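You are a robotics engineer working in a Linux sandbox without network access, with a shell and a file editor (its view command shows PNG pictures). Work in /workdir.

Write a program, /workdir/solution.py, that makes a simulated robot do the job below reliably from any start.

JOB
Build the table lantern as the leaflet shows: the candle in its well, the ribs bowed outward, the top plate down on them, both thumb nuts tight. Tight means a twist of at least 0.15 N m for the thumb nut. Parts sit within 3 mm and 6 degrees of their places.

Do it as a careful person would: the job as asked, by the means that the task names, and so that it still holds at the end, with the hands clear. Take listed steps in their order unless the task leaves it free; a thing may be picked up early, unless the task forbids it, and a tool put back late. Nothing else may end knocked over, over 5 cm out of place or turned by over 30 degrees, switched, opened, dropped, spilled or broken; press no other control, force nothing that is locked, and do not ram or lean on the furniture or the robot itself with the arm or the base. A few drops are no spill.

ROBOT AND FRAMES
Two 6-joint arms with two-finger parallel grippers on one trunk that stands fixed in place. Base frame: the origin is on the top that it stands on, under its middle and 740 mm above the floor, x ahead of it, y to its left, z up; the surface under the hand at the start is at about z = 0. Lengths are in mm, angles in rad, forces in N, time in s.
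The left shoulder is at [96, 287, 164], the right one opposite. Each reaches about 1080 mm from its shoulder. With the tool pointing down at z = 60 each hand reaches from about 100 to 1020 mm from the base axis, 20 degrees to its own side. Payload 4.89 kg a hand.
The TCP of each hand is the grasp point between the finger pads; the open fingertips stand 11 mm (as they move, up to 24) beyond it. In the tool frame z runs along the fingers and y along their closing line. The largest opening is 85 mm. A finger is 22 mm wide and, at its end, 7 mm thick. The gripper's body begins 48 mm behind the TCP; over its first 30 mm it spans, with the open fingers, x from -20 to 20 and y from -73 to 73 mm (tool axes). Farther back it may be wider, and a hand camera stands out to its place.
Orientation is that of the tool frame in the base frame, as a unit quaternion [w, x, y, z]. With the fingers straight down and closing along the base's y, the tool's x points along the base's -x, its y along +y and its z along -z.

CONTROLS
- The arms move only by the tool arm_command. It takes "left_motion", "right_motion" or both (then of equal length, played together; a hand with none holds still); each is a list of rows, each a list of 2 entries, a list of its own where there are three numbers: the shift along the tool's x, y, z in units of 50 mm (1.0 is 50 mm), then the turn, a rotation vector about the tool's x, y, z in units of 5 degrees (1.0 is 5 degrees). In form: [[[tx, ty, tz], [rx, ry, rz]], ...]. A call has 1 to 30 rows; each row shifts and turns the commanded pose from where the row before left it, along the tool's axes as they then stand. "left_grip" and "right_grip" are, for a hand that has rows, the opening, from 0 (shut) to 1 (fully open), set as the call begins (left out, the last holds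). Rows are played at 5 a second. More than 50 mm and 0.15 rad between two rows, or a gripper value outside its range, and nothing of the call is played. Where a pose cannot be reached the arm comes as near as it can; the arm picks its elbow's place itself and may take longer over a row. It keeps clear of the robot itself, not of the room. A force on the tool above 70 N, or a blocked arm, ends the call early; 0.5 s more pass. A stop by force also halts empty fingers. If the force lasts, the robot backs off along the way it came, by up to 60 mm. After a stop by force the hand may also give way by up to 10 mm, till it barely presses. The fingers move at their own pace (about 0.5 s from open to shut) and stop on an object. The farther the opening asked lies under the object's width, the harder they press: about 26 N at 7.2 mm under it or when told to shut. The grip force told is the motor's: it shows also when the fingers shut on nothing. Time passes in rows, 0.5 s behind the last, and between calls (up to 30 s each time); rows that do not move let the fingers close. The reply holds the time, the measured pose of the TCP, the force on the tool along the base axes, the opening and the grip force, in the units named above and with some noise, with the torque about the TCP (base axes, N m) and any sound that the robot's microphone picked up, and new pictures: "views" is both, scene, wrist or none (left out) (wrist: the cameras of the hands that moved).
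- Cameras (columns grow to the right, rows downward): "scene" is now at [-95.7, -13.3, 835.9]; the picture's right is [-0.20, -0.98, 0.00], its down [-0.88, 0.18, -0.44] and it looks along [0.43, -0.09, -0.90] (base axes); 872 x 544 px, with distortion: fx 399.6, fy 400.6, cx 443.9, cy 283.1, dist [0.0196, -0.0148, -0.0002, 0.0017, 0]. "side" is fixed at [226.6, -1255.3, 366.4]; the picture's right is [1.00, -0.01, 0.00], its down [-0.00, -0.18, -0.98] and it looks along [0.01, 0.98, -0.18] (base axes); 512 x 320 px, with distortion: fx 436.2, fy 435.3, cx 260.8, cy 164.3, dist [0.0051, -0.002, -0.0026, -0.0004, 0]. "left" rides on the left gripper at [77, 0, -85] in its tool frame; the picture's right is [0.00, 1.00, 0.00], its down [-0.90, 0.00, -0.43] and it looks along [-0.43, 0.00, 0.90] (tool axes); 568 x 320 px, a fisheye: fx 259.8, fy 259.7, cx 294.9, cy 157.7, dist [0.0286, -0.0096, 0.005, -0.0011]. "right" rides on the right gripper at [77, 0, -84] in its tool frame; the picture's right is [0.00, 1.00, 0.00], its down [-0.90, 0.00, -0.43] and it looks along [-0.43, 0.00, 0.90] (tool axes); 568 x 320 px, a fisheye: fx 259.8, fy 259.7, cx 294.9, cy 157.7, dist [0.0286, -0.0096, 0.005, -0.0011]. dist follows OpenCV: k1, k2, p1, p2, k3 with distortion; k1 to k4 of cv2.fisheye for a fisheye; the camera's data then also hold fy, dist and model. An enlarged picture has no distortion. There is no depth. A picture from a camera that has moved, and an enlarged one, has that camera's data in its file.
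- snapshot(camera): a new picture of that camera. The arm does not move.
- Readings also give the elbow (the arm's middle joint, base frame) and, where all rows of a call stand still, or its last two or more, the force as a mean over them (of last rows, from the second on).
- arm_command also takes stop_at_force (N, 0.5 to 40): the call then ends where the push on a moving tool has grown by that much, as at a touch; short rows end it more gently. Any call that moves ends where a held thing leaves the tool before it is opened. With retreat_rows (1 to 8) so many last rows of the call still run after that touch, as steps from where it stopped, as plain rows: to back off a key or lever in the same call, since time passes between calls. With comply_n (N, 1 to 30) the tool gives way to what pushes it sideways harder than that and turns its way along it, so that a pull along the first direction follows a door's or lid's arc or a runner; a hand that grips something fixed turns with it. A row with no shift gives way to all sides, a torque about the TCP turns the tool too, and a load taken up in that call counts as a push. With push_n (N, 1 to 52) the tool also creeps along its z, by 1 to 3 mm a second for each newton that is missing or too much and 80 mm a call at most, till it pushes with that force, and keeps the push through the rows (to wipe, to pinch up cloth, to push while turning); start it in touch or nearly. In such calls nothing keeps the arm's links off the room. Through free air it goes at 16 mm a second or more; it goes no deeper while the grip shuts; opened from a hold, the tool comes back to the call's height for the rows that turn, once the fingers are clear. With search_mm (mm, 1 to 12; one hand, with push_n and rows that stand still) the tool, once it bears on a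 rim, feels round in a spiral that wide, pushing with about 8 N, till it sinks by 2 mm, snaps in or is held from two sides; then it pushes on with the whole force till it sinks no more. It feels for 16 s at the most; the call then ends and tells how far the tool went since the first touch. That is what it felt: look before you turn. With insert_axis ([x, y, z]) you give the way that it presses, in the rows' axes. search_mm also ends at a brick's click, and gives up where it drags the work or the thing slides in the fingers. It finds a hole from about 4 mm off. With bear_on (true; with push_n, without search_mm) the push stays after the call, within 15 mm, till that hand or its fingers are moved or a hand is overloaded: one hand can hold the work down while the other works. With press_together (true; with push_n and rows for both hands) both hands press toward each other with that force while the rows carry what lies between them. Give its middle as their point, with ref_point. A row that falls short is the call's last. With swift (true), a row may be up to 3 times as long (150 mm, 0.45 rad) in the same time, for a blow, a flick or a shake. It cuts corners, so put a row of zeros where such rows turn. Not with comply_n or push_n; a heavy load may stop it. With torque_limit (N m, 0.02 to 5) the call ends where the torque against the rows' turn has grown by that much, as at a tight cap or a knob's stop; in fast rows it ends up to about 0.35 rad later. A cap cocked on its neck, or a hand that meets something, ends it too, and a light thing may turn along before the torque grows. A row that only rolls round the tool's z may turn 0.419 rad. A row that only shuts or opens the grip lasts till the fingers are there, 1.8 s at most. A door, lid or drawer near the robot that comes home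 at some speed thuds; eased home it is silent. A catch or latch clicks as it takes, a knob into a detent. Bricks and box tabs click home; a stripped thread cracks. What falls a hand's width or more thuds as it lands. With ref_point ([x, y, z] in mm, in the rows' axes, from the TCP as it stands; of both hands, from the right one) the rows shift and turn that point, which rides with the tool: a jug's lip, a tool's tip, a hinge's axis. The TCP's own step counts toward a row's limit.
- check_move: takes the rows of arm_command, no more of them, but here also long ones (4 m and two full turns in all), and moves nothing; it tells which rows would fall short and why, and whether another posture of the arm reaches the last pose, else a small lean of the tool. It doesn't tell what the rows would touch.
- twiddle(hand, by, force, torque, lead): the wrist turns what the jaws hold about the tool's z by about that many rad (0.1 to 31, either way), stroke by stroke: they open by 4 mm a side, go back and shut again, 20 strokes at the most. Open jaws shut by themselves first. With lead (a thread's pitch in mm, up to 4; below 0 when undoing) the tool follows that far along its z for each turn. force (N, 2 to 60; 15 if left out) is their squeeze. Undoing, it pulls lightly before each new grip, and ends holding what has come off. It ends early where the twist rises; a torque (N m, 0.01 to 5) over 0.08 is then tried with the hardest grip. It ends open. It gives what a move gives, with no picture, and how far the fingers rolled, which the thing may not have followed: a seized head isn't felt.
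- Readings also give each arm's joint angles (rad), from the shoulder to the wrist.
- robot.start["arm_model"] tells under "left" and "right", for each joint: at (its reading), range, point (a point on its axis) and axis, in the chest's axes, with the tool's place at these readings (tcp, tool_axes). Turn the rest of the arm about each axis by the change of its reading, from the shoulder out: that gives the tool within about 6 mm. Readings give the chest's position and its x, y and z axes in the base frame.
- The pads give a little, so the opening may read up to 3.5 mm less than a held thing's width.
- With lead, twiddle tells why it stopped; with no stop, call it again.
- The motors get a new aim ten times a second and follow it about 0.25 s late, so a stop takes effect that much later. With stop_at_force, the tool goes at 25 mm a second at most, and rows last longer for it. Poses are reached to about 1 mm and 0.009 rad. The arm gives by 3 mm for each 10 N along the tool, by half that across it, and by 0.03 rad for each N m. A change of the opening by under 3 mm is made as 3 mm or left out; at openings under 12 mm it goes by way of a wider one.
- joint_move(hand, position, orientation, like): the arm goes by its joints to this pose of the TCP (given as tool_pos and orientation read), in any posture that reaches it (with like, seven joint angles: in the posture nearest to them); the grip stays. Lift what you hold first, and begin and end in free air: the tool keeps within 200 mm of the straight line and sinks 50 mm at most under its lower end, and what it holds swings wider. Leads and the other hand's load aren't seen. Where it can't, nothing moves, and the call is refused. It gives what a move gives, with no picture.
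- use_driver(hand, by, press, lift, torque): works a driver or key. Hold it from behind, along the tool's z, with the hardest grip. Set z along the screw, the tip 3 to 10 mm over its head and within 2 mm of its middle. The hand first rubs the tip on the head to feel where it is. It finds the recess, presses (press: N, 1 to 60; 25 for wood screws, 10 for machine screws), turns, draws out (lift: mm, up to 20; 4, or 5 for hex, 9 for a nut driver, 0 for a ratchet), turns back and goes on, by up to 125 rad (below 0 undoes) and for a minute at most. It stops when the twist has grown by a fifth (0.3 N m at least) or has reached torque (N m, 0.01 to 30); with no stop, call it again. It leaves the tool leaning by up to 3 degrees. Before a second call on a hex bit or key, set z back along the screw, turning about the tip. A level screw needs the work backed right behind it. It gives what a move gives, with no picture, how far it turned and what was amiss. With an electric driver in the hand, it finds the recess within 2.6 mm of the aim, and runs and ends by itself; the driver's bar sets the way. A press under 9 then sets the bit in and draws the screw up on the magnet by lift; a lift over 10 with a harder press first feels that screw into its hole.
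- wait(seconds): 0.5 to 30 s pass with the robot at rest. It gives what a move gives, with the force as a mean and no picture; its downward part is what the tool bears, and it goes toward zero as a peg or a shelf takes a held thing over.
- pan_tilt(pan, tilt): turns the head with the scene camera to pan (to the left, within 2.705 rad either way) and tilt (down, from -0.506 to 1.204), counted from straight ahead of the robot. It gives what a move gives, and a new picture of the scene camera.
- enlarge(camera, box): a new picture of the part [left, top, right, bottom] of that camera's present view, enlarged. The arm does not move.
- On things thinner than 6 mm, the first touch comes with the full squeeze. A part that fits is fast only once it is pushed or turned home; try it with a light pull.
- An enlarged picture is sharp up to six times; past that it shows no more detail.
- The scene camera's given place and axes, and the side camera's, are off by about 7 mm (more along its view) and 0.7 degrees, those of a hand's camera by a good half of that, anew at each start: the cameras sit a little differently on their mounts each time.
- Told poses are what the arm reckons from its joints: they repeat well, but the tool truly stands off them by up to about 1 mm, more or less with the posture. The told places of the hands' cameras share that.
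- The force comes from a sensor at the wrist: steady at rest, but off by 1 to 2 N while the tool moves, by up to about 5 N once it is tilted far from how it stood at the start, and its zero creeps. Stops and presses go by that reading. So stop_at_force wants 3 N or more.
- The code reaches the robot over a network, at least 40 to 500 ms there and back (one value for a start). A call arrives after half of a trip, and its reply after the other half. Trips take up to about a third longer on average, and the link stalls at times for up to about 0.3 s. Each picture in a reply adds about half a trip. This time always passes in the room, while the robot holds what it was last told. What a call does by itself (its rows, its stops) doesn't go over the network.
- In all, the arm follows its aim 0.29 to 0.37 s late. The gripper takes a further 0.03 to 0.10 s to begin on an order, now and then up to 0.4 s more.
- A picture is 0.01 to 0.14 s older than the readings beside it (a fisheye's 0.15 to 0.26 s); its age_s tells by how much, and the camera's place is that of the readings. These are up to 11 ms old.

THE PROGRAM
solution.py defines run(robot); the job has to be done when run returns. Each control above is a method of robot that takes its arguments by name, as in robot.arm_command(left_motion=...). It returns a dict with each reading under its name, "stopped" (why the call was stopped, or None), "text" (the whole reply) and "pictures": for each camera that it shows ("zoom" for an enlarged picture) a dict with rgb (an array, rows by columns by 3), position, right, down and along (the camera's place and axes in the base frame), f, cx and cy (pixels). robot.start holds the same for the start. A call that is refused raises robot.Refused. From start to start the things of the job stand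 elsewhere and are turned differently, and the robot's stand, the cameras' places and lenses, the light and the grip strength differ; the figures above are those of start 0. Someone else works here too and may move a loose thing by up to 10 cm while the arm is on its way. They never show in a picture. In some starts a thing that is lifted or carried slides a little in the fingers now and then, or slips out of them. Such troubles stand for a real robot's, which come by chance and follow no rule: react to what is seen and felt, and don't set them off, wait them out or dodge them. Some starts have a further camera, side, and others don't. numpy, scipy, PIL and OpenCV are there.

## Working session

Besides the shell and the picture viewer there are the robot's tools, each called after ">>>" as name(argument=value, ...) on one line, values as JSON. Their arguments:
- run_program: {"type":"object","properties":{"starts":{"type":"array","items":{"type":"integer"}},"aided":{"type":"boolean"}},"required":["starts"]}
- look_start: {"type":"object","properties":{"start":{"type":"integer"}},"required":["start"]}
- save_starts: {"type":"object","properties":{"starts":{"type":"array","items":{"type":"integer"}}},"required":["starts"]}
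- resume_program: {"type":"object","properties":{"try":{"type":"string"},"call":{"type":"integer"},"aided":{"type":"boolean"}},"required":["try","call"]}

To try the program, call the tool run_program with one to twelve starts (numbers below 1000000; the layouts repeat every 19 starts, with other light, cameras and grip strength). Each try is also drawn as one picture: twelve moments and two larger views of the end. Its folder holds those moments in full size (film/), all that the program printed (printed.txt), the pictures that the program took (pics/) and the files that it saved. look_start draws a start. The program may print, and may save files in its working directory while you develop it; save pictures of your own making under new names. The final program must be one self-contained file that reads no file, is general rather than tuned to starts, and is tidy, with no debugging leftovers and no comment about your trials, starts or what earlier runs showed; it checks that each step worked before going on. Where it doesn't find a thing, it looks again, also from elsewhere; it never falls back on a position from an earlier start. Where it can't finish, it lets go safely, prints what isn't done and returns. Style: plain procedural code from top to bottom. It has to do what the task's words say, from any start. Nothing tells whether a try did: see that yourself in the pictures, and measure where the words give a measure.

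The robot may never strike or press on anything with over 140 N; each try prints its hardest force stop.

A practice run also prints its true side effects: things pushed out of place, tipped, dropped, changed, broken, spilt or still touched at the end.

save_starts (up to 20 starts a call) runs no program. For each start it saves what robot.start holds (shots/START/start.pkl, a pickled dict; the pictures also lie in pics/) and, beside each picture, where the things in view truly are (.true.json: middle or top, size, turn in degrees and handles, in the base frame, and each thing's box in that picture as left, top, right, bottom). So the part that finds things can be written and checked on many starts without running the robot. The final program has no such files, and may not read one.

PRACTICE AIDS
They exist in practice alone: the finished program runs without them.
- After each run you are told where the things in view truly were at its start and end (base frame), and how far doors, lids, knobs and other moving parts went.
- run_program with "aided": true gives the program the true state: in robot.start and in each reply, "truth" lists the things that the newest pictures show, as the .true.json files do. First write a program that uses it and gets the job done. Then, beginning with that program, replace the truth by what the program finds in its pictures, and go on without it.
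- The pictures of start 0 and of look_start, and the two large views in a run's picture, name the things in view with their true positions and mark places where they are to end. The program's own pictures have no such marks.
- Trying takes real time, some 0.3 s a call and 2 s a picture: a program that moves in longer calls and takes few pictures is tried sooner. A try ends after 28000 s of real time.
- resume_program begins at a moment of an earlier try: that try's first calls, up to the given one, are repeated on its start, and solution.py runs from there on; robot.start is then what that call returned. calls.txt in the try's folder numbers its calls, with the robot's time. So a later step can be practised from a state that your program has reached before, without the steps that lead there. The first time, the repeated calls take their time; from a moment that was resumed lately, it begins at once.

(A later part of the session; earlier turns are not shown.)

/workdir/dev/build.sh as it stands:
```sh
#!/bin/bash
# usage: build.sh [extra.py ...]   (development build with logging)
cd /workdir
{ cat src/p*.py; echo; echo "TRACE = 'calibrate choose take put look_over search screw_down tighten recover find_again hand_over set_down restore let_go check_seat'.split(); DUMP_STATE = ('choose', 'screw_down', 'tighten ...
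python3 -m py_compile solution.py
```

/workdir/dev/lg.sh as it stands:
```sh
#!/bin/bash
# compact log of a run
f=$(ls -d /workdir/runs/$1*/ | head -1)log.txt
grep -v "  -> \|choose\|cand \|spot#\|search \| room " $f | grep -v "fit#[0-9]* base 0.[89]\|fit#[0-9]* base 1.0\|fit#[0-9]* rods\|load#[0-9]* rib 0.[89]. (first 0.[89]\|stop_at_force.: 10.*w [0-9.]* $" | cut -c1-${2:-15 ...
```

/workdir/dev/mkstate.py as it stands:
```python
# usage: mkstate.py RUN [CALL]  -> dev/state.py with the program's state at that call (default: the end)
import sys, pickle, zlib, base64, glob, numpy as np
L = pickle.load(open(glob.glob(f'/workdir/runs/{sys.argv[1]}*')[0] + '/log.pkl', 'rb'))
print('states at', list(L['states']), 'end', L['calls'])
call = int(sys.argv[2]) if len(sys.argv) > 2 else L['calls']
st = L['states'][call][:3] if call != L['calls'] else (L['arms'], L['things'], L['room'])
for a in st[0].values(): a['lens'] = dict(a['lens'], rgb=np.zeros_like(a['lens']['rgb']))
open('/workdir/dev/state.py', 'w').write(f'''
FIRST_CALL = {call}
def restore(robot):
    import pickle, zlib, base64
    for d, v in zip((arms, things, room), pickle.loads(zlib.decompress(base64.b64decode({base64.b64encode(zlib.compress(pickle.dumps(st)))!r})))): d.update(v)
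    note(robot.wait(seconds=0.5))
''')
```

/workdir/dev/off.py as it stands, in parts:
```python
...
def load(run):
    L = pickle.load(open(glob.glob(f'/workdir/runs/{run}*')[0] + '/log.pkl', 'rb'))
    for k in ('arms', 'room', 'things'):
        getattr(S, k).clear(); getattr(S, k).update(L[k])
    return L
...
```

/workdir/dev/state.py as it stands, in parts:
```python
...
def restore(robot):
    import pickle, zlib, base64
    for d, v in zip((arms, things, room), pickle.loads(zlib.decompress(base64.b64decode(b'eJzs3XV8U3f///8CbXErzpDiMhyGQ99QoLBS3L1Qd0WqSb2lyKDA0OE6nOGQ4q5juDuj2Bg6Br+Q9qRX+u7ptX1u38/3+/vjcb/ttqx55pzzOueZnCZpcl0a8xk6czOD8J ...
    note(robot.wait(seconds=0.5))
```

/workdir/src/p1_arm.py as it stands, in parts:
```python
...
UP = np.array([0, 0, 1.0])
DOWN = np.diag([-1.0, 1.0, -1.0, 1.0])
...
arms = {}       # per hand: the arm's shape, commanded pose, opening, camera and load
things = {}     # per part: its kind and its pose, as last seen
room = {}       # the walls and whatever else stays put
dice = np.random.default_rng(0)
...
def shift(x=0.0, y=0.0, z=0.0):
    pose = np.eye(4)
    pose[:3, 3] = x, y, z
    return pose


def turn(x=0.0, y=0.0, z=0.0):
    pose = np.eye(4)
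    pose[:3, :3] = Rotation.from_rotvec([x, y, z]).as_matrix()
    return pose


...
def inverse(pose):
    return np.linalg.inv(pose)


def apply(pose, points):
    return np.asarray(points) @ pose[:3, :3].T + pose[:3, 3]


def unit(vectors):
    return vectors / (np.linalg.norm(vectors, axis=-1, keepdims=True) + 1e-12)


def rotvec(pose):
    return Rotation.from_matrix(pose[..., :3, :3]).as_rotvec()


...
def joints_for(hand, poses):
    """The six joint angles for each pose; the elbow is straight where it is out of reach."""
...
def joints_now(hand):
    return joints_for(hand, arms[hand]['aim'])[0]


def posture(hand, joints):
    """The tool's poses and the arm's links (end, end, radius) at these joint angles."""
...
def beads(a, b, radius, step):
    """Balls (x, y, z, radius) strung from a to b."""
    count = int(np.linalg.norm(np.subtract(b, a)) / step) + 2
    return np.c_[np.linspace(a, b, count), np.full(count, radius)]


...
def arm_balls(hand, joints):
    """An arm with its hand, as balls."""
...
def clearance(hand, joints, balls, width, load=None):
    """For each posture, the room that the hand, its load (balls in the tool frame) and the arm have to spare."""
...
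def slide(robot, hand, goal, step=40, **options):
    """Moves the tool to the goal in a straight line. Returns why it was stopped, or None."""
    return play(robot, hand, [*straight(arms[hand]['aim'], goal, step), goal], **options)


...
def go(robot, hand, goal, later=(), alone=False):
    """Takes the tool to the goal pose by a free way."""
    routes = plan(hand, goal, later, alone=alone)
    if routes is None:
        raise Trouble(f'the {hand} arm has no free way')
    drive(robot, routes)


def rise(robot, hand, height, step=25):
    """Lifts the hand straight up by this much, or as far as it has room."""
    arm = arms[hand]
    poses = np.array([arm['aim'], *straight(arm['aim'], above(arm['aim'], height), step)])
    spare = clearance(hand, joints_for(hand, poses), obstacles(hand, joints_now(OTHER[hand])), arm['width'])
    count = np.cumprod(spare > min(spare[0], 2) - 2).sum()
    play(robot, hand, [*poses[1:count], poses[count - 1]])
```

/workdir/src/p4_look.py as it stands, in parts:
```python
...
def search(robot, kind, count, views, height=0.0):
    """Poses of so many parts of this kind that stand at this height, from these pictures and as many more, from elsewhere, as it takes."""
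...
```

>>> resume_program(try="035_start128", call=321, aided=true)

```text
start 128: the program ran to its end; ended at 584 s after 12 calls; force stops 0; side effects: ln nut0 is still touched; picture: runs/036_start128/film.png
truly, at the start (base frame, mm): lantern base middle [211.0, 127.0, 78.0], turned 54.0 degrees; electric candle middle [87.0, 276.0, 35.0], turned -87.0 degrees; lantern rib middle [220.0, 327.0, 75.0], turned 90.0 degrees; lantern rib middle [265.0, 327.0, 75.0], turned 90.0 degrees; lantern rib middle [310.0, 327.0, 75.0], turned 90.0 degrees; lantern rib middle [220.0, -27.0, 75.0], turned -90.0 degrees; lantern rib middle [265.0, -27.0, 75.0], turned -90.0 degrees; lantern rib middle [310.0, -27.0, 75.0], turned -90.0 degrees; top plate middle [230.0, -170.0, 24.0], turned -96.0 degrees; thumb nut middle [151.0, 337.0, 8.0], turned 15.0 degrees; thumb nut middle [361.0, 351.0, 8.0], turned -116.0 degrees; axle cap middle [290.0, -370.0, 9.0], turned -90.0 degrees; green gear middle [305.0, -455.0, 10.0], turned 180.0 degrees; leaflet middle [529.0, 150.0, 133.0], turned -90.0 degrees; axle cap middle [230.0, -375.0, 9.0], turned -90.0 degrees; leaflet middle [529.0, -650.0, 133.0], turned -90.0 degrees
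truly, at the end (base frame, mm): lantern base middle [210.0, 126.0, 78.0], turned 54.0 degrees; electric candle middle [209.0, 127.0, 41.0], turned -138.0 degrees; lantern rib middle [216.0, 181.0, 75.0], turned 84.0 degrees; lantern rib middle [160.0, 105.0, 75.0], turned -156.0 degrees; lantern rib middle [254.0, 94.0, 75.0], turned -36.0 degrees; lantern rib middle [260.0, 148.0, 75.0], turned 24.0 degrees; lantern rib middle [204.0, 72.0, 75.0], turned -96.0 degrees; lantern rib middle [166.0, 159.0, 75.0], turned 144.0 degrees; top plate middle [210.0, 127.0, 162.0], turned 54.0 degrees; thumb nut middle [152.0, 337.0, 27.0], turned 15.0 degrees; thumb nut middle [242.0, 170.0, 156.0], turned -127.0 degrees; leaflet middle [529.0, 150.0, 133.0], turned -90.0 degrees
 in reach
[0, 0, 5] clr 7 link 7-0 64 hand-0 11 right hand would fall short: row 1 (row 1: the arm would meet the robot's body; short by 4.0 mm and 0.0 rad; no clear posture reaches the last pose from here; it does with the tool turned by [0.175, -0.192, -0.07] rad about the base axes)
[0, 0, 20] clr 7 link 7-0 66 hand-0 11 right hand would fall short: row 1 (row 1: the arm would meet the robot's body; short by 20.0 mm and 0.0 rad; no clear posture reaches the last pose from here; it does with the tool turned by [0.175, -0.192, -0.07] rad about the base axes)
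[0, 0, 45] clr 7 link 7-0 73 hand-0 11 right hand would fall short: row 1 (row 1: the arm would meet the robot's body; short by 45.0 mm and 0.0 rad; another posture of the arm reaches the last pose)
[10, 0, 20] clr 15 link 7-0 75 hand-0 20 every row is in reach
[20, 0, 20] clr 23 link 7-0 84 hand-0 30 every row is in reach
[0, -10, 20] clr 14 link 7-0 71 hand-0 14 every row is in reach
[0, -20, 20] clr 17 link 7-0 76 hand-0 18 every row is in reach
[-10, 0, 0] clr -0 link 7-0 54 hand-0 1 right hand would fall short: row 1 (row 1: the arm would meet the robot's body; short by 10.0 mm and 0.0 rad; no clear posture reaches the last pose from here)
[0, 10, 0] clr 1 link 7-0 58 hand-0 8 right hand would fall short: row 1 (row 1: the arm would meet the robot's body; short by 10.0 mm and 0.0 rad; no clear posture reaches the last pose from here; it does with the tool turned by [0.175, -0.192, -0.07] rad about the base axes)
right_tool_pos: [156.2, 337.1, 48.4]|right_orientation: [-0.001, 0.98, -0.011, -0.2]|right_ft_force: [-1.0, -0.4, -0.2]|right_wrist_torque: [0.05, -0.15, -0.01]|right_width: 25.2|right_gripper_force: 29.8|right_joint angles: [1.15, 0.827, 0.0, 1.175, 1.836, 1.203, -2.0]|right_elbow: [180.9, -131.0, 452.2]|right hand out of reach, approached as far as the arm can: row 1 (row 1: the arm would meet the robot's body; short by 20.0 mm and 0.0 rad)|right joints allow a turn about the tool's z of: [1.047, 0.0]
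['stopped', 'text', 'clock', 'left_tool_pos', 'left_orientation', 'left_ft_force', 'left_wrist_torque', 'left_width', 'left_gripper_force', 'left_joint angles', 'left_elbow', 'right_tool_pos', 'right_orientation', 'right_ft_force', 'right_wrist_torque', 'right_width', 'right_gripper_force', 'right_joint angles', 'right_elbow', 'right hand out of reach, approached as far as the arm can', "right joints allow a turn about the tool's z of", 'chest position', 'chest axes', 'truth', 'pictures']
```

```bash
cd /workdir && python3 dev/mkstate.py 035_start128 310 >/dev/null && cat > dev/x8.py <<'E'
import re
def rows_for(hand, poses):
    chain = np.array([arms[hand]['aim'], *poses]); steps = inverse(chain[:-1]) @ chain[1:]
    return [[(step[:3, 3] / 50).tolist(), (np.degrees(rotvec(step)) / 5).tolist()] for step in steps]
def run(robot):
    restore(robot)
    out = []
    far = np.array([[0, 0, 5000., 1]])
    for cfg in range(3):
        rise(robot, 'left', 100)
        if cfg == 0: go(robot, 'left', posture('left', [0.6, 0.1, 1.3, 1.4, 1.57, 0])[0][0]); go(robot, 'right', shift(400, -100, 350) @ DOWN)
        if cfg == 1: go(robot, 'left', shift(350, 100, 260) @ turn(x=0.5) @ DOWN)
        if cfg == 2: go(robot, 'left', posture('left', [-0.8, 0.1, 1.0, 1.1, 1.57, 0])[0][0])
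        hand = 'right'
        ob = arm_balls('left', joints_now('left')); foot = arms['left']['foot']
        groups = dict(self=far, foot=beads(foot - 130 * UP, foot + 15 * UP, 90, 30), arm=ob[6:-27], hand=ob[-27:], mast=room['fixed']['mast'])
        allb = np.vstack(list(groups.values())); n = 0
        for k in range(6000):
            width = arms[hand]['width']
            kind = ['foot', 'arm', 'hand', 'mast', 'self'][n % 5]
            b = groups[kind][dice.integers(len(groups[kind]))][:3] if kind != 'self' else arms['right']['foot'] + [0, 0, dice.uniform(-130, 250)]
            tl = dice.uniform(0, 0.8) * (dice.random() < 0.5)
            p0 = shift(*(b + dice.normal(size=3) * [150, 150, 100])) @ turn(z=dice.uniform(0, 7)) @ turn(y=tl) @ turn(z=dice.uniform(0, 7)) @ DOWN
            if not 30 < p0[2, 3] < 600: continue
            j0 = joints_for(hand, p0)[0]
            if not 25 < clearance(hand, j0, allb, width)[0] < 45: continue
            way = posture(hand, np.linspace(joints_now(hand), j0, 11)[1:])[0]
            if clearance(hand, np.linspace(joints_now(hand), j0, 25)[1:], allb, width).min() < 25: continue
            d = unit((b - p0[:3, 3]) * [1, 1, 0] + 30 * dice.normal(size=3) * [1, 1, 0.3])
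            ray = [shift(*d * 3 * i) @ p0 for i in range(1, 21)]
            C = {g: clearance(hand, joints_for(hand, ray), balls, width) for g, balls in groups.items()}
            if min(c.min() for c in C.values()) > 0: continue
            r = robot.check_move(right_motion=rows_for(hand, [*way, *ray]))
            m = re.search(r'row (\d+)', r['text']); i = int(m.group(1)) - 11 if m else 19
            n += 1
            if i >= 0:
                g = min(C, key=lambda g: C[g][i] - 0.01 * (g == 'self'))
                out.append((cfg, g, round(C[g][i]), bool(m), re.sub(r'.*?\(row[s ,0-9to-]*: ([^;]*);.*', r'\1', r['text'])[:40], ray[i], joints_now('left')))
            else: out.append((cfg, 'way', 0, True, r['text'][:150], p0, joints_now('left')))
            if n >= 70: break
    pickle.dump(out, open('probe.pkl', 'wb'))
    for g in ('foot', 'arm', 'hand', 'mast', 'self', 'way'):
        print(g, sorted([o[2] for o in out if o[1] == g and o[3]]), 'free', sorted([o[2] for o in out if o[1] == g and not o[3]]), {o[4] for o in out if o[1] == g and o[3]} if g != 'way' else [o[4] for o in out if o[1] == g][:4])
E
dev/build.sh dev/state.py dev/x8.py
```

```text
(no output)
```

>>> resume_program(try="035_start128", call=310, aided=true)

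```text
start 128: the program ran to its end; ended at 591 s after 25 calls; force stops 0; side effects: none; picture: runs/037_start128/film.png
truly, at the start (base frame, mm): lantern base middle [211.0, 127.0, 78.0], turned 54.0 degrees; electric candle middle [87.0, 276.0, 35.0], turned -87.0 degrees; lantern rib middle [220.0, 327.0, 75.0], turned 90.0 degrees; lantern rib middle [265.0, 327.0, 75.0], turned 90.0 degrees; lantern rib middle [310.0, 327.0, 75.0], turned 90.0 degrees; lantern rib middle [220.0, -27.0, 75.0], turned -90.0 degrees; lantern rib middle [265.0, -27.0, 75.0], turned -90.0 degrees; lantern rib middle [310.0, -27.0, 75.0], turned -90.0 degrees; top plate middle [230.0, -170.0, 24.0], turned -96.0 degrees; thumb nut middle [151.0, 337.0, 8.0], turned 15.0 degrees; thumb nut middle [361.0, 351.0, 8.0], turned -116.0 degrees; axle cap middle [290.0, -370.0, 9.0], turned -90.0 degrees; green gear middle [305.0, -455.0, 10.0], turned 180.0 degrees; leaflet middle [529.0, 150.0, 133.0], turned -90.0 degrees; axle cap middle [230.0, -375.0, 9.0], turned -90.0 degrees; leaflet middle [529.0, -650.0, 133.0], turned -90.0 degrees
truly, at the end (base frame, mm): lantern base middle [210.0, 126.0, 78.0], turned 54.0 degrees; electric candle middle [209.0, 127.0, 41.0], turned -138.0 degrees; lantern rib middle [216.0, 181.0, 75.0], turned 84.0 degrees; lantern rib middle [160.0, 105.0, 75.0], turned -156.0 degrees; lantern rib middle [254.0, 94.0, 75.0], turned -36.0 degrees; lantern rib middle [260.0, 148.0, 75.0], turned 24.0 degrees; lantern rib middle [204.0, 72.0, 75.0], turned -96.0 degrees; lantern rib middle [166.0, 159.0, 75.0], turned 144.0 degrees; top plate middle [210.0, 127.0, 162.0], turned 54.0 degrees; thumb nut middle [151.0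, 337.0, 8.0], turned 15.0 degrees; thumb nut middle [242.0, 170.0, 156.0], turned -127.0 degrees; leaflet middle [529.0, 150.0, 133.0], turned -90.0 degrees
<run_path>.Trouble: the left arm has no free way
```

```bash
cd /workdir && tail -5 runs/037_start128/log.txt; sed -i "s/if cfg == 0: go(robot, 'left', posture('left', \[0.6, 0.1, 1.3, 1.4, 1.57, 0\])\[0\]\[0\]); go(robot, 'right', shift(400, -100, 350) @ DOWN)/if cfg == 0: go(robot, 'right', shift(350, -200, 380) @ DOWN)/; s/if cfg == 1: go(robot, 'left', shift(350, 100, 260) @ turn(x=0.5) @ DOWN)/if cfg == 1: go(robot, 'left', shift(300, 100, 380) @ turn(x=0.5) @ DOWN, alone=True)/; s/if cfg == 2: go(robot, 'left', posture('left', \[-0.8, 0.1, 1.0, 1.1, 1.57, 0\])\[0\]\[0\])/if cfg == 2: go(robot, 'left', shift(380, 300, 400) @ DOWN, alone=True)/" dev/x8.py; sed -i "s/        rise(robot, 'left', 100)/        if cfg == 0: rise(robot, 'left', 100); room['fixed'] = {'mast': room['fixed']['mast']}/" dev/x8.py; dev/build.sh dev/state.py dev/x8.py
```

```text
    if cfg == 2: go(robot, 'left', posture('left', [-0.8, 0.1, 1.0, 1.1, 1.57, 0])[0][0])
    raise Trouble(f'the {hand} arm has no free way')
<run_path>.Trouble: the left arm has no free way

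 335  591 end; real 38 cpu 11
```

>>> resume_program(try="035_start128", call=310, aided=true)

```text
start 128: the program ran to its end; ended at 603 s after 66 calls; force stops 0; side effects: none; picture: runs/038_start128/film.png
truly, at the start (base frame, mm): lantern base middle [211.0, 127.0, 78.0], turned 54.0 degrees; electric candle middle [87.0, 276.0, 35.0], turned -87.0 degrees; lantern rib middle [220.0, 327.0, 75.0], turned 90.0 degrees; lantern rib middle [265.0, 327.0, 75.0], turned 90.0 degrees; lantern rib middle [310.0, 327.0, 75.0], turned 90.0 degrees; lantern rib middle [220.0, -27.0, 75.0], turned -90.0 degrees; lantern rib middle [265.0, -27.0, 75.0], turned -90.0 degrees; lantern rib middle [310.0, -27.0, 75.0], turned -90.0 degrees; top plate middle [230.0, -170.0, 24.0], turned -96.0 degrees; thumb nut middle [151.0, 337.0, 8.0], turned 15.0 degrees; thumb nut middle [361.0, 351.0, 8.0], turned -116.0 degrees; axle cap middle [290.0, -370.0, 9.0], turned -90.0 degrees; green gear middle [305.0, -455.0, 10.0], turned 180.0 degrees; leaflet middle [529.0, 150.0, 133.0], turned -90.0 degrees; axle cap middle [230.0, -375.0, 9.0], turned -90.0 degrees; leaflet middle [529.0, -650.0, 133.0], turned -90.0 degrees
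truly, at the end (base frame, mm): lantern base middle [210.0, 126.0, 78.0], turned 54.0 degrees; electric candle middle [209.0, 127.0, 41.0], turned -138.0 degrees; lantern rib middle [216.0, 181.0, 75.0], turned 84.0 degrees; lantern rib middle [160.0, 105.0, 75.0], turned -156.0 degrees; lantern rib middle [254.0, 94.0, 75.0], turned -36.0 degrees; lantern rib middle [260.0, 148.0, 75.0], turned 24.0 degrees; lantern rib middle [204.0, 72.0, 75.0], turned -96.0 degrees; lantern rib middle [166.0, 159.0, 75.0], turned 144.0 degrees; top plate middle [210.0, 127.0, 162.0], turned 54.0 degrees; thumb nut middle [151.0, 337.0, 8.0], turned 15.0 degrees; thumb nut middle [242.0, 170.0, 156.0], turned -127.0 degrees; leaflet middle [529.0, 150.0, 133.0], turned -90.0 degrees; axle cap middle [290.0, -370.0, 9.0], turned -90.0 degrees; axle cap middle [230.0, -375.0, 9.0], turned -90.0 degrees
foot [] free [] set()
arm [-24, -22, -9, -6, -3, -2] free [-27, -23, -21, -20, -19, -19, -17, -16, -15, -15, -14, -14, -12, -10, -6, -4, -4, -2] {'the arm would meet the other arm'}
hand [] free [-26, -24, -18, -11, -10, -10, -9, -6, -6, -6, -5, -4, -3, -2] set()
mast [-15] free [-26, -23, -18, -16, -16, -15, -14, -10, -10, -6] {"the arm would meet the robot's body"}
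self [-1000, -1000, -1000, -12, -5, -5, -4, -3] free [-1000, -31, -11, -6] {"the arm would meet the robot's body", 'joint 6 at its end (1 is at the shoulder', 'joint 1 at its end (1 is at the shoulder', "the arm can't take that pose from this p"}
way [] free [] []
```

```bash
cd /workdir && python3 - <<'E'
s=open('dev/x8.py').read()
a=s.index("    for cfg in range(3):")
s=s[:a]+'''    rise(robot, 'left', 100); room['fixed'] = {'mast': room['fixed']['mast']}
    things.clear()
    for cfg in range(2):
        hand = 'right'
        if cfg == 0:
            go(robot, 'left', posture('left', [-0.8, 0.1, 1.0, 1.1, 1.57, 0])[0][0] if 0 else shift(500, 400, 400) @ DOWN)
            go(robot, 'left', posture('left', [-1.2, 0.05, 0.8, 0.85, 1.57, 0])[0][0] if 0 else shift(450, 480, 400) @ DOWN)
            go(robot, 'right', shift(270, 100, 250) @ DOWN, alone=True)
        ob = arm_balls('left', joints_now('left')); foot = arms['left']['foot']
        groups = dict(self=far, foot=beads(foot - 130 * UP, foot + 15 * UP, 90, 30), arm=ob[6:], mast=room['fixed']['mast'])
        allb = np.vstack(list(groups.values())); n = 0
        width = arms[hand]['width']
        for k in range(20000):
            b = foot if cfg == 0 else np.array([-10, 0, 0.])
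            tl = dice.uniform(0, 0.8) * (dice.random() < 0.5)
            p0 = shift(*(b[:2] + dice.normal(size=2) * 150), dice.uniform(25, 110)) @ turn(z=dice.uniform(0, 7)) @ turn(y=tl) @ turn(z=dice.uniform(0, 7)) @ DOWN
            j0 = joints_for(hand, p0)[0]
            if not 22 < clearance(hand, j0, allb, width)[0] < 45: continue
            way = posture(hand, np.linspace(joints_now(hand), j0, 11)[1:])[0]
            if clearance(hand, np.linspace(joints_now(hand), j0, 25)[1:], allb, width).min() < 18: continue
            d = unit((b - p0[:3, 3]) * [1, 1, 0])
            ray = [shift(*d * 3 * i) @ p0 for i in range(1, 21)]
            C = {g: clearance(hand, joints_for(hand, ray), balls, width) for g, balls in groups.items()}
            if C['foot' if cfg == 0 else 'mast'].min() > -10: continue
            r = robot.check_move(right_motion=rows_for(hand, [*way, *ray]))
            m = re.search(r'row (\\d+)', r['text']); i = int(m.group(1)) - 11 if m else 19
            n += 1
            if i >= 0:
                g = min(C, key=lambda g: C[g][i] - 0.01 * (g == 'self'))
                loc = apply(inverse(ray[i]), [b[0], b[1], ray[i][2, 3] + 90])
                out.append((cfg, g, round(C[g][i]), bool(m), re.sub(r'.*?\\(row[s ,0-9to-]*: ([^;]*);.*', r'\\1', r['text'])[:40], ray[i], joints_now('left'), loc))
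            else: out.append((cfg, 'way', 0, True, r['text'][:150], p0, joints_now('left')))
            if n >= (70 if cfg == 0 else 40): break
'''+s[s.index("    pickle.dump"):]+'''    print([(o[2], round(np.degrees(np.arctan2(o[7][1], o[7][0]))), round(o[5][2, 3]), round(np.degrees(np.arccos(-o[5][2, 2].clip(-1,1))))) for o in out if o[1] != 'way' and o[3] and o[2] > -4])
'''
open('dev/x8.py','w').write(s)
E
dev/build.sh dev/state.py dev/x8.py
```

```text
(no output)
```

>>> resume_program(try="035_start128", call=310, aided=true)

```text
start 128: the program ran to its end; ended at 611 s after 45 calls; force stops 0; side effects: none; picture: runs/039_start128/film.png
truly, at the start (base frame, mm): lantern base middle [211.0, 127.0, 78.0], turned 54.0 degrees; electric candle middle [87.0, 276.0, 35.0], turned -87.0 degrees; lantern rib middle [220.0, 327.0, 75.0], turned 90.0 degrees; lantern rib middle [265.0, 327.0, 75.0], turned 90.0 degrees; lantern rib middle [310.0, 327.0, 75.0], turned 90.0 degrees; lantern rib middle [220.0, -27.0, 75.0], turned -90.0 degrees; lantern rib middle [265.0, -27.0, 75.0], turned -90.0 degrees; lantern rib middle [310.0, -27.0, 75.0], turned -90.0 degrees; top plate middle [230.0, -170.0, 24.0], turned -96.0 degrees; thumb nut middle [151.0, 337.0, 8.0], turned 15.0 degrees; thumb nut middle [361.0, 351.0, 8.0], turned -116.0 degrees; axle cap middle [290.0, -370.0, 9.0], turned -90.0 degrees; green gear middle [305.0, -455.0, 10.0], turned 180.0 degrees; leaflet middle [529.0, 150.0, 133.0], turned -90.0 degrees; axle cap middle [230.0, -375.0, 9.0], turned -90.0 degrees; leaflet middle [529.0, -650.0, 133.0], turned -90.0 degrees
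truly, at the end (base frame, mm): lantern base middle [210.0, 126.0, 78.0], turned 54.0 degrees; electric candle middle [209.0, 127.0, 41.0], turned -138.0 degrees; lantern rib middle [216.0, 181.0, 75.0], turned 84.0 degrees; lantern rib middle [160.0, 105.0, 75.0], turned -156.0 degrees; lantern rib middle [254.0, 94.0, 75.0], turned -36.0 degrees; lantern rib middle [260.0, 148.0, 75.0], turned 24.0 degrees; lantern rib middle [204.0, 72.0, 75.0], turned -96.0 degrees; lantern rib middle [166.0, 159.0, 75.0], turned 144.0 degrees; top plate middle [210.0, 127.0, 162.0], turned 54.0 degrees; thumb nut middle [151.0, 337.0, 8.0], turned 15.0 degrees; thumb nut middle [242.0, 170.0, 156.0], turned -127.0 degrees; leaflet middle [529.0, 150.0, 133.0], turned -90.0 degrees
foot [] free [] set()
arm [] free [] set()
hand [] free [] set()
mast [-29, -26, -22, -20, -18, -18, -18, -17, -16, -13, -12, -11] free [-29, -27, -26, -26, -26, -23, -23, -23, -22, -21, -20, -19, -18, -18, -17, -17, -16, -15, -14, -14, -13, -13, -13, -12, -12, -11, -11, -10] {"the arm would meet the robot's body"}
self [] free [] set()
way [] free [] []
[]
```

```bash
cd /workdir && python3 dev/mkstate.py 035_start128 321 >/dev/null && python3 - <<'E'
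s=open('dev/x8.py').read()
a=s.index("    rise(robot, 'left', 100)"); b=s.index("        ob = arm_balls('left'")
s=s[:a]+'''    slide(robot, 'right', shift(40, -20, 10) @ arms['right']['aim']); slide(robot, 'right', shift(40, 0, 170) @ arms['right']['aim'])
    room['fixed'] = {'mast': room['fixed']['mast']}
    for cfg in range(1):
        hand = 'right'
'''+s[b:]
s=s.replace("if not 22 < clearance(hand, j0, allb, width)[0] < 45","if not 15 < clearance(hand, j0, allb, width)[0] < 45").replace("allb, width).min() < 18","allb, width).min() < 14").replace("range(20000)","range(40000)")
open('dev/x8.py','w').write(s)
E
dev/build.sh dev/state.py dev/x8.py
```

```text
(no output)
```

>>> resume_program(try="035_start128", call=321, aided=true)

```text
start 128: the program ran to its end; ended at 622 s after 73 calls; force stops 0; side effects: ln nut0 is still touched; picture: runs/040_start128/film.png
truly, at the start (base frame, mm): lantern base middle [211.0, 127.0, 78.0], turned 54.0 degrees; electric candle middle [87.0, 276.0, 35.0], turned -87.0 degrees; lantern rib middle [220.0, 327.0, 75.0], turned 90.0 degrees; lantern rib middle [265.0, 327.0, 75.0], turned 90.0 degrees; lantern rib middle [310.0, 327.0, 75.0], turned 90.0 degrees; lantern rib middle [220.0, -27.0, 75.0], turned -90.0 degrees; lantern rib middle [265.0, -27.0, 75.0], turned -90.0 degrees; lantern rib middle [310.0, -27.0, 75.0], turned -90.0 degrees; top plate middle [230.0, -170.0, 24.0], turned -96.0 degrees; thumb nut middle [151.0, 337.0, 8.0], turned 15.0 degrees; thumb nut middle [361.0, 351.0, 8.0], turned -116.0 degrees; axle cap middle [290.0, -370.0, 9.0], turned -90.0 degrees; green gear middle [305.0, -455.0, 10.0], turned 180.0 degrees; leaflet middle [529.0, 150.0, 133.0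], turned -90.0 degrees; axle cap middle [230.0, -375.0, 9.0], turned -90.0 degrees; leaflet middle [529.0, -650.0, 133.0], turned -90.0 degrees
truly, at the end (base frame, mm): lantern base middle [210.0, 126.0, 78.0], turned 54.0 degrees; electric candle middle [209.0, 127.0, 41.0], turned -138.0 degrees; lantern rib middle [216.0, 181.0, 75.0], turned 84.0 degrees; lantern rib middle [160.0, 105.0, 75.0], turned -156.0 degrees; lantern rib middle [254.0, 94.0, 75.0], turned -36.0 degrees; lantern rib middle [260.0, 148.0, 75.0], turned 24.0 degrees; lantern rib middle [204.0, 72.0, 75.0], turned -96.0 degrees; lantern rib middle [166.0, 159.0, 75.0], turned 144.0 degrees; top plate middle [210.0, 127.0, 162.0], turned 54.0 degrees; thumb nut middle [231.0, 318.0, 206.0], turned 15.0 degrees; thumb nut middle [242.0, 170.0, 156.0], turned -127.0 degrees; leaflet middle [529.0, 150.0, 133.0], turned -90.0 degrees
foot [-31, -23, -22, -22, -21, -21, -20, -20, -19, -19, -19, -19, -18, -18, -18, -18, -16, -16, -16, -16, -16, -16, -16, -16, -15, -15, -14, -14, -13, -11, -11, -10, -10, -10, -10, -10, -10, -9, -7, -7, -2, -2, -1] free [-38, -37, -34, -30, -27, -26, -25, -23, -21, -20, -20, -19, -19, -17, -16, -15, -14, -13, -13, -12, -12, -12, -12] {"the arm would meet the robot's body", 'the arm would meet the other arm'}
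arm [-16] free [-19, -17, -15] {'the arm would meet the other arm'}
hand [] free [] set()
mast [] free [] set()
self [] free [] set()
way [] free [] []
[(-2, 51, 55, 28), (-1, 132, 64, 18), (-2, 54, 88, 41)]
```

```bash
cd /workdir && dev/lg.sh 035_start125 170 | awk '/take +(left|right) nut/{f=1} f' | grep -v "look_over\|sift" | sed -n '28,80p'
```

```text
 353  458   load#147 nut 0.93 (first 0.93) (214.2 -38.3 175.6|-28.9 t0.4) [-0.01  0.   -0.02] [-0.    0.01  0.02] 
 354  458  fit#148 top 0.73 (265.8 -36.8 137.8|1.0 t0.0) [-0.05  0.   -0.18] [ 0.03 -0.02 -0.04]
 356  460   load#149 nut 0.86 (first 0.86) (211.2 -36.9 163.4|-28.8 t0.4) [0. 0. 0.] [-0.    0.    0.02] 
 357  460  fit#150 top 0.71 (265.7 -37.0 137.8|1.0 t0.0) [-0.12 -0.15 -0.04] [ 0.04 -0.   -0.  ]
 359  461   load#151 nut 0.84 (first 0.84) (210.9 -36.8 157.8|-29.3 t0.3) [0.   0.   0.01] [ 0.   -0.01  0.02] 
 360  464  play right {'stop_at_force': 6} (212.0 -36.2 182.7|-105.0 t0.2) short [ 0.13  0.06 20.2 ] F [-0.5, -0.3, 0.4] w 25.2 stopped in row 5 (right hand): the force o
 361  464   load#152 nut 0.84 (first 0.84) (211.2 -36.8 156.0|-29.3 t0.3) [-0.    0.01  0.  ] [-0.01  0.01  0.01] 
 363  466   load#153 nut 0.90 (first 0.90) (211.2 -37.1 175.8|-29.3 t0.3) [-0.   -0.   -0.01] [-0.01 -0.    0.02] 
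 364  466  fit#154 top 0.72 (265.8 -36.9 137.8|1.0 t0.0) [ 0.19  0.04 -0.  ] [ 0.04 -0.01  0.01]
 366  468   load#155 nut 0.87 (first 0.87) (213.6 -36.8 163.8|-29.3 t0.3) [ 0.   -0.01  0.01] [-0.01  0.01  0.01] 
 367  468  fit#156 top 0.73 (265.8 -37.0 137.8|1.0 t0.0) [-0.09 -0.01  0.03] [ 0.05 -0.01 -0.02]
 369  469   load#157 nut 0.87 (first 0.87) (213.4 -36.8 157.5|-29.3 t0.3) [ 0.   -0.    0.01] [-0.01  0.    0.01] 
 370  471  play right {'stop_at_force': 6} (214.4 -36.0 182.5|-105.0 t0.2) short [ 0.13 -0.21 19.98] F [-0.4, -0.5, 0.7] w 25.2 stopped in row 5 (right hand): the force o
 371  471   load#158 nut 0.87 (first 0.87) (213.6 -36.6 155.8|-29.3 t0.3) [-0.    0.01  0.02] [-0.01 -0.    0.01] 
 373  473   load#159 nut 0.93 (first 0.93) (213.4 -36.9 175.8|-29.2 t0.3) [-0.    0.01 -0.02] [-0.01 -0.    0.01] 
 374  473  fit#160 top 0.75 (265.8 -36.8 137.8|1.0 t0.0) [ 0.01  0.18 -0.03] [ 0.04 -0.02  0.02]
 376  475   load#161 nut 0.87 (first 0.87) (211.8 -38.7 163.7|-29.2 t0.2) [-0.   -0.    0.01] [-0.01  0.    0.01] 
 377  475  fit#162 top 0.73 (265.8 -36.8 137.8|1.0 t0.0) [ 0.04 -0.04 -0.  ] [ 0.04 -0.01 -0.02]
 379  476   load#163 nut 0.86 (first 0.86) (211.7 -38.9 157.4|-29.2 t0.2) [-0.    0.01 -0.  ] [-0.01 -0.    0.01] 
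 380  479  play right {'stop_at_force': 6} (212.6 -38.3 175.2|-105.1 t0.1) short [-0.24  0.   12.72] F [-0.2, -0.5, 0.3] w 25.2 stopped in row 10 (right hand): the force 
 381  479   load#164 nut 0.83 (first 0.83) (211.8 -38.9 148.6|-29.2 t0.3) [-0.03 -0.02  0.11] [ 0.02 -0.    0.  ] 
 381  479 let_go  right
 384  484 check_seat  right nut 1
 385  484  fit#165 top 0.80 (265.5 -36.8 137.7|1.2 t0.1) [-0.24 -0.03 -0.11] [ 0.06 -0.02  0.21]
 386  484  fit#166 nut 0.71 (211.4 -38.6 148.6|-29.0 t0.1) [-0.57  0.05  0.05] [-0.15 -0.09  0.18]
 386  484  fit#167 nut 0.65 (211.4 -38.3 148.1|-19.1 t0.1) [-0.58  0.43 -0.52] [-0.12 -0.03  0.15]
 386  484  fit#168 nut 0.65 (211.5 -38.3 148.1|-9.4 t0.3) [-0.44  0.54 -0.52] [-0.11 -0.19 -0.12]
 386  484 take  right nut 2 (0.0 0.0 26.0|-105.0 t0.0)
 389  491  fit#169 nut 0.89 (472.6 289.8 0.1|2.7 t0.0) [-2.52 -0.03  0.15] [ 0.   -0.    4.94]
 389  491  fit#170 nut 0.88 (472.6 289.8 0.2|4.6 t0.0) [-2.49  0.4   0.16] [ 0.   -0.   -3.13]
 389  491  fit#171 nut 0.78 (472.7 289.8 0.0|15.7 t0.0) [-2.32  0.86  0.  ] [ 0.  -0.  -2.1]
 395  499   load#172 nut 0.91 (first 0.73) (471.7 288.4 0.3|2.7 t0.2) [-0.95 -1.36  0.17] [0.12 0.01 0.09] 
 397  503 put  right (53.0 0.0 144.0|-30.0 t0.0)
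 399  506   load#173 nut 0.94 (first 0.94) (310.5 -29.6 199.7|-28.7 t0.3) [ 0.01  0.06 -0.09] [-0.01 -0.01  0.03] 
 400  506  fit#174 top 0.85 (266.1 -36.1 137.8|1.3 t0.1) [0.6  0.78 0.16] [0.06 0.02 0.11]
 402  508   load#175 nut 0.96 (first 0.96) (318.9 -34.7 163.9|-28.7 t0.3) [ 0.01  0.02 -0.04] [-0.   -0.    0.04] 
 403  508  fit#176 top 0.68 (265.8 -36.3 137.8|1.2 t0.0) [-0.34 -0.22 -0.06] [ 0.04 -0.01 -0.05]
 405  509   load#177 nut 0.99 (first 0.99) (319.0 -34.9 157.8|-28.6 t0.3) [ 0.    0.02 -0.02] [0.   0.01 0.03] 
 406  512  play right {'stop_at_force': 6} (320.5 -34.0 175.1|-133.9 t0.4) short [ 0.64  0.81 12.63] F [-0.3, -0.6, 0.5] w 25.2 stopped in row 10 (right hand): the force 
 407  512   load#178 nut 0.96 (first 0.96) (319.6 -34.2 148.3|-28.6 t0.3) [ 0.01  0.03 -0.03] [-0.01  0.02  0.03] 
 407  512 let_go  right
 410  517 check_seat  right nut 2
 411  517  fit#179 top 0.85 (267.6 -36.7 137.8|0.7 t0.0) [ 1.85 -0.49  0.04] [ 0.03  0.   -0.54]
 412  517  fit#180 nut 0.84 (321.5 -36.4 148.4|-28.6 t0.3) [ 2.75 -1.    0.11] [-0.13  0.33  0.04]
 412  517  fit#181 nut 0.79 (321.7 -36.1 147.7|-18.5 t0.4) [ 2.67 -1.13 -0.59] [0.06 0.47 0.1 ]
 412  517  fit#182 nut 0.77 (321.7 -36.2 147.8|-8.7 t0.4) [ 2.42 -1.6  -0.49] [ 0.16  0.4  -0.11]
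 412  517 screw_down  0 nut 1
 415  523  fit#183 top 0.83 (268.7 -37.5 137.3|0.6 t0.0) [ 1.05 -0.77 -0.46] [ 0.01  0.02 -0.11]
 416  523  fit#184 nut 0.79 (214.9 -38.6 148.7|-29.4 t0.1) [-0.39 -0.92  0.37] [ 0.05 -0.01  0.25]
 416  523  fit#185 nut 0.80 (214.9 -38.6 148.7|-29.1 t0.1) [-0.53 -0.84  0.37] [ 0.05 -0.01 -9.46]
 416  523  fit#186 nut 0.79 (214.9 -38.6 148.7|-1.2 t0.0) [-0.68 -0.74  0.36] [ 0.04 -0.02  8.48]
 419  528  arm_command {'push_n': 6, 'torque_limit': 0.1} [214.4, -38.8, 174.9] roll 2.847 F [0.5, 0.4, 0.2] [-1.2, -1.4, 5.5] T 0.03 23.6 
 423  540  fit#187 nut 0.80 (215.1 -39.1 148.0|20.2 t0.1) [ 0.15 -1.07 -0.23] [ 0.07  0.02 -0.57]
```

```bash
cd /workdir && dev/lg.sh 035_start125 170 | awk '$1>=423' | grep -v "look_over\|sift" | sed -n '1,60p' | awk '!/fit#[0-9]* nut/ || NR%3==0'; python3 - <<'E'
import pickle
L=pickle.load(open('/workdir/runs/035_start125/log.pkl','rb'))
last=None
for k,v in L['truth'].items():
    s=[(t['name'][:5],t['centre'],t['yaw'],t['tilt']) for t in v if t['name'] in('thumb nut','lantern base')]
    if k>=340 and k<480 and s!=last and (k>405 or k%10==0): print(k,s)
    last=s
E
```

```text
 423  540  fit#189 nut 0.82 (215.1 -39.1 148.0|50.0 t0.1) [-0.2  -1.06 -0.2 ] [ 0.07 -0.01  9.21]
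 426  543  arm_command {'push_n': 6, 'torque_limit': 0.1} [215.7, -38.5, 173.8] roll 2.852 F [0.3, 0.3, 0.1] [-0.7, 1.6, 4.1] T 0.02 23.9 
 430  555  fit#191 nut 0.80 (216.3 -39.5 147.0|81.0 t0.1) [-1.18  0.09 -0.04] [ 0.01 -0.07 -9.35]
 433  559  arm_command {'push_n': 6, 'torque_limit': 0.1} [216.6, -38.1, 173.2] roll 2.85 F [0.3, 0.3, 0.0] [-0.9, 1.7, 6.7] T 0.02 23.7 
 437  571  fit#193 nut 0.80 (217.1 -38.9 146.6|140.5 t0.1) [-0.66  0.76  0.53] [-0.04 -0.08  0.08]
 440  574  arm_command {'push_n': 6, 'torque_limit': 0.1} [217.2, -38.1, 173.0] roll 2.847 F [0.1, 0.3, 0.3] [-0.8, 1.0, 7.0] T 0.01 24.1 
 444  586  fit#198 nut 0.78 (217.7 -38.6 145.8|-130.2 t0.1) [ 0.38  1.23 -0.07] [-0.09  0.03  9.52]
 447  590  arm_command {'push_n': 6, 'torque_limit': 0.1} [218.4, -38.0, 171.9] roll 2.85 F [0.5, 0.1, 0.3] [1.8, 0.6, 4.4] T 0.01 23.6 
 451  602  fit#200 nut 0.78 (218.7 -39.1 145.4|-99.4 t0.1) [1.24 0.29 0.1 ] [-0.02  0.05 -9.81]
 456  607 recover 
 461  614 screw_down  0 nut 1
 465  626  fit#202 top 0.27 (269.1 -44.1 137.9|0.7 t0.0) [-0.14 -0.44  0.58] [ 0.01 -0.01  0.09]
 465  626  fit#203 top 0.94 (272.2 -38.4 138.1|0.6 t0.0) [3.2  5.67 0.18] [ 0.01 -0.02 -0.05]
 466  626  fit#204 nut 0.12 (221.7 -32.8 147.8|-103.3 t0.0) [-1.1  -0.14  1.61] [ 0.   -0.01 -3.96]
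 466  626  fit#207 nut 0.09 (220.9 -31.8 149.3|-103.9 t0.0) [-0.74 -1.01  1.55] [ 0.02 -0.01 -0.53]
 466  626  TROUBLE cannot see the nut 1 on its rod
 466  626 recover 
 470  631  find_again  top
 477  644 screw_down  1 nut 1
 481  655  fit#208 top 0.83 (272.0 -38.2 137.4|0.4 t0.0) [-0.7  -0.1  -0.65] [ 0.02  0.   -0.51]
 482  655  fit#209 nut 0.09 (221.2 -34.4 145.9|-105.1 t0.0) [ 0.88 -0.21  0.37] [ 0.    0.01 -5.51]
 482  655  fit#212 nut 0.78 (218.6 -39.1 145.9|-100.1 t0.1) [ 5.15 -1.3  -0.06] [0.02 0.1  4.97]
 485  659  arm_command {'push_n': 6, 'torque_limit': 0.1} [220.0, -37.5, 172.7] roll 2.85 F [-0.3, 0.0, 0.2] [1.4, -0.1, 6.8] T 0.02 23.8 
 489  672  fit#214 nut 0.74 (220.6 -38.9 144.6|-39.1 t0.1) [ 0.9  -0.85 -0.49] [ 0.04  0.05 -9.25]
 492  675 recover 
 497  682 screw_down  2 nut 1
 500  685  fit#216 top 0.84 (274.1 -38.4 137.2|0.2 t0.0) [ 4.7   6.52 -0.26] [ 0.    0.01 -0.21]
 500  685  TROUBLE the top is not where it was
 500  685 recover 
 504  690 screw_down  3 nut 1
 508  698  fit#217 top 0.92 (274.2 -38.5 137.7|0.4 t0.1) [ 0.19 -0.17  0.53] [ 0.05 -0.02  0.18]
 509  698  fit#218 nut 0.14 (226.6 -31.8 145.5|-41.6 t0.0) [0.44 1.27 0.69] [-0.03  0.01 -2.09]
 509  698  fit#221 nut 0.14 (224.5 -31.2 146.4|-44.2 t0.0) [-1.96 -0.98  0.9 ] [ 0.   -0.03 -2.58]
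 509  698  TROUBLE cannot see the nut 1 on its rod
 509  698 recover 
 513  703  find_again  top
 519  714 screw_down  4 nut 1
 522  723  fit#222 top 0.92 (274.3 -38.5 138.1|0.4 t0.1) [-0.42  0.48  0.4 ] [ 0.06 -0.05  0.03]
 523  723  fit#223 nut 0.15 (224.7 -31.3 146.7|-43.7 t0.0) [-1.25  0.34  1.48] [-0.01 -0.02 -4.21]
 523  723  fit#226 nut 0.11 (223.9 -31.2 147.2|-44.7 t0.0) [-0.69 -0.43  0.51] [ 0.   -0.01 -1.01]
340 [('lante', [267.0, -37.0, 78.0], -178.0, 0), ('thumb', [214.0, -38.0, 163.0], -148.0, 0), ('thumb', [473.0, 289.0, 8.0], -146.0, 0)]
350 [('lante', [267.0, -37.0, 78.0], -179.0, 0), ('thumb', [215.0, -38.0, 164.0], -148.0, 0), ('thumb', [473.0, 289.0, 8.0], -146.0, 0)]
360 [('lante', [267.0, -37.0, 78.0], -179.0, 0), ('thumb', [212.0, -36.0, 164.0], -148.0, 0), ('thumb', [473.0, 289.0, 8.0], -146.0, 0)]
370 [('lante', [267.0, -37.0, 78.0], -179.0, 0), ('thumb', [215.0, -36.0, 164.0], -149.0, 0), ('thumb', [473.0, 289.0, 8.0], -146.0, 0)]
380 [('lante', [267.0, -37.0, 78.0], -178.0, 0), ('thumb', [213.0, -38.0, 156.0], -149.0, 0), ('thumb', [473.0, 289.0, 8.0], -146.0, 0)]
406 [('lante', [267.0, -36.0, 78.0], -178.0, 0), ('thumb', [213.0, -38.0, 156.0], -148.0, 0), ('thumb', [321.0, -35.0, 156.0], -177.0, 0)]
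408 [('lante', [269.0, -38.0, 78.0], -179.0, 0), ('thumb', [215.0, -39.0, 156.0], -149.0, 0), ('thumb', [323.0, -37.0, 156.0], -178.0, 0)]
419 [('lante', [269.0, -38.0, 78.0], -179.0, 0), ('thumb', [215.0, -39.0, 156.0], -99.0, 0), ('thumb', [323.0, -37.0, 156.0], -178.0, 0)]
426 [('lante', [270.0, -38.0, 78.0], -179.0, 0), ('thumb', [216.0, -39.0, 155.0], -39.0, 0), ('thumb', [324.0, -37.0, 156.0], -178.0, 0)]
433 [('lante', [271.0, -38.0, 78.0], -179.0, 0), ('thumb', [217.0, -39.0, 154.0], 21.0, 0), ('thumb', [325.0, -37.0, 156.0], -179.0, 0)]
439 [('lante', [271.0, -38.0, 78.0], -179.0, 0), ('thumb', [217.0, -39.0, 154.0], 21.0, 0), ('thumb', [325.0, -37.0, 156.0], -178.0, 0)]
440 [('lante', [272.0, -38.0, 78.0], -179.0, 0), ('thumb', [218.0, -38.0, 154.0], 81.0, 0), ('thumb', [326.0, -37.0, 156.0], -179.0, 0)]
441 [('lante', [271.0, -38.0, 78.0], -179.0, 0), ('thumb', [217.0, -38.0, 154.0], 81.0, 0), ('thumb', [325.0, -37.0, 156.0], -179.0, 0)]
446 [('lante', [271.0, -38.0, 78.0], -179.0, 0), ('thumb', [217.0, -39.0, 154.0], 81.0, 0), ('thumb', [325.0, -37.0, 156.0], -179.0, 0)]
447 [('lante', [273.0, -38.0, 78.0], -179.0, 0), ('thumb', [219.0, -39.0, 153.0], 141.0, 0), ('thumb', [327.0, -38.0, 156.0], -179.0, 0)]
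448 [('lante', [272.0, -38.0, 78.0], -179.0, 0), ('thumb', [218.0, -39.0, 153.0], 141.0, 0), ('thumb', [326.0, -38.0, 156.0], -179.0, 0)]
```

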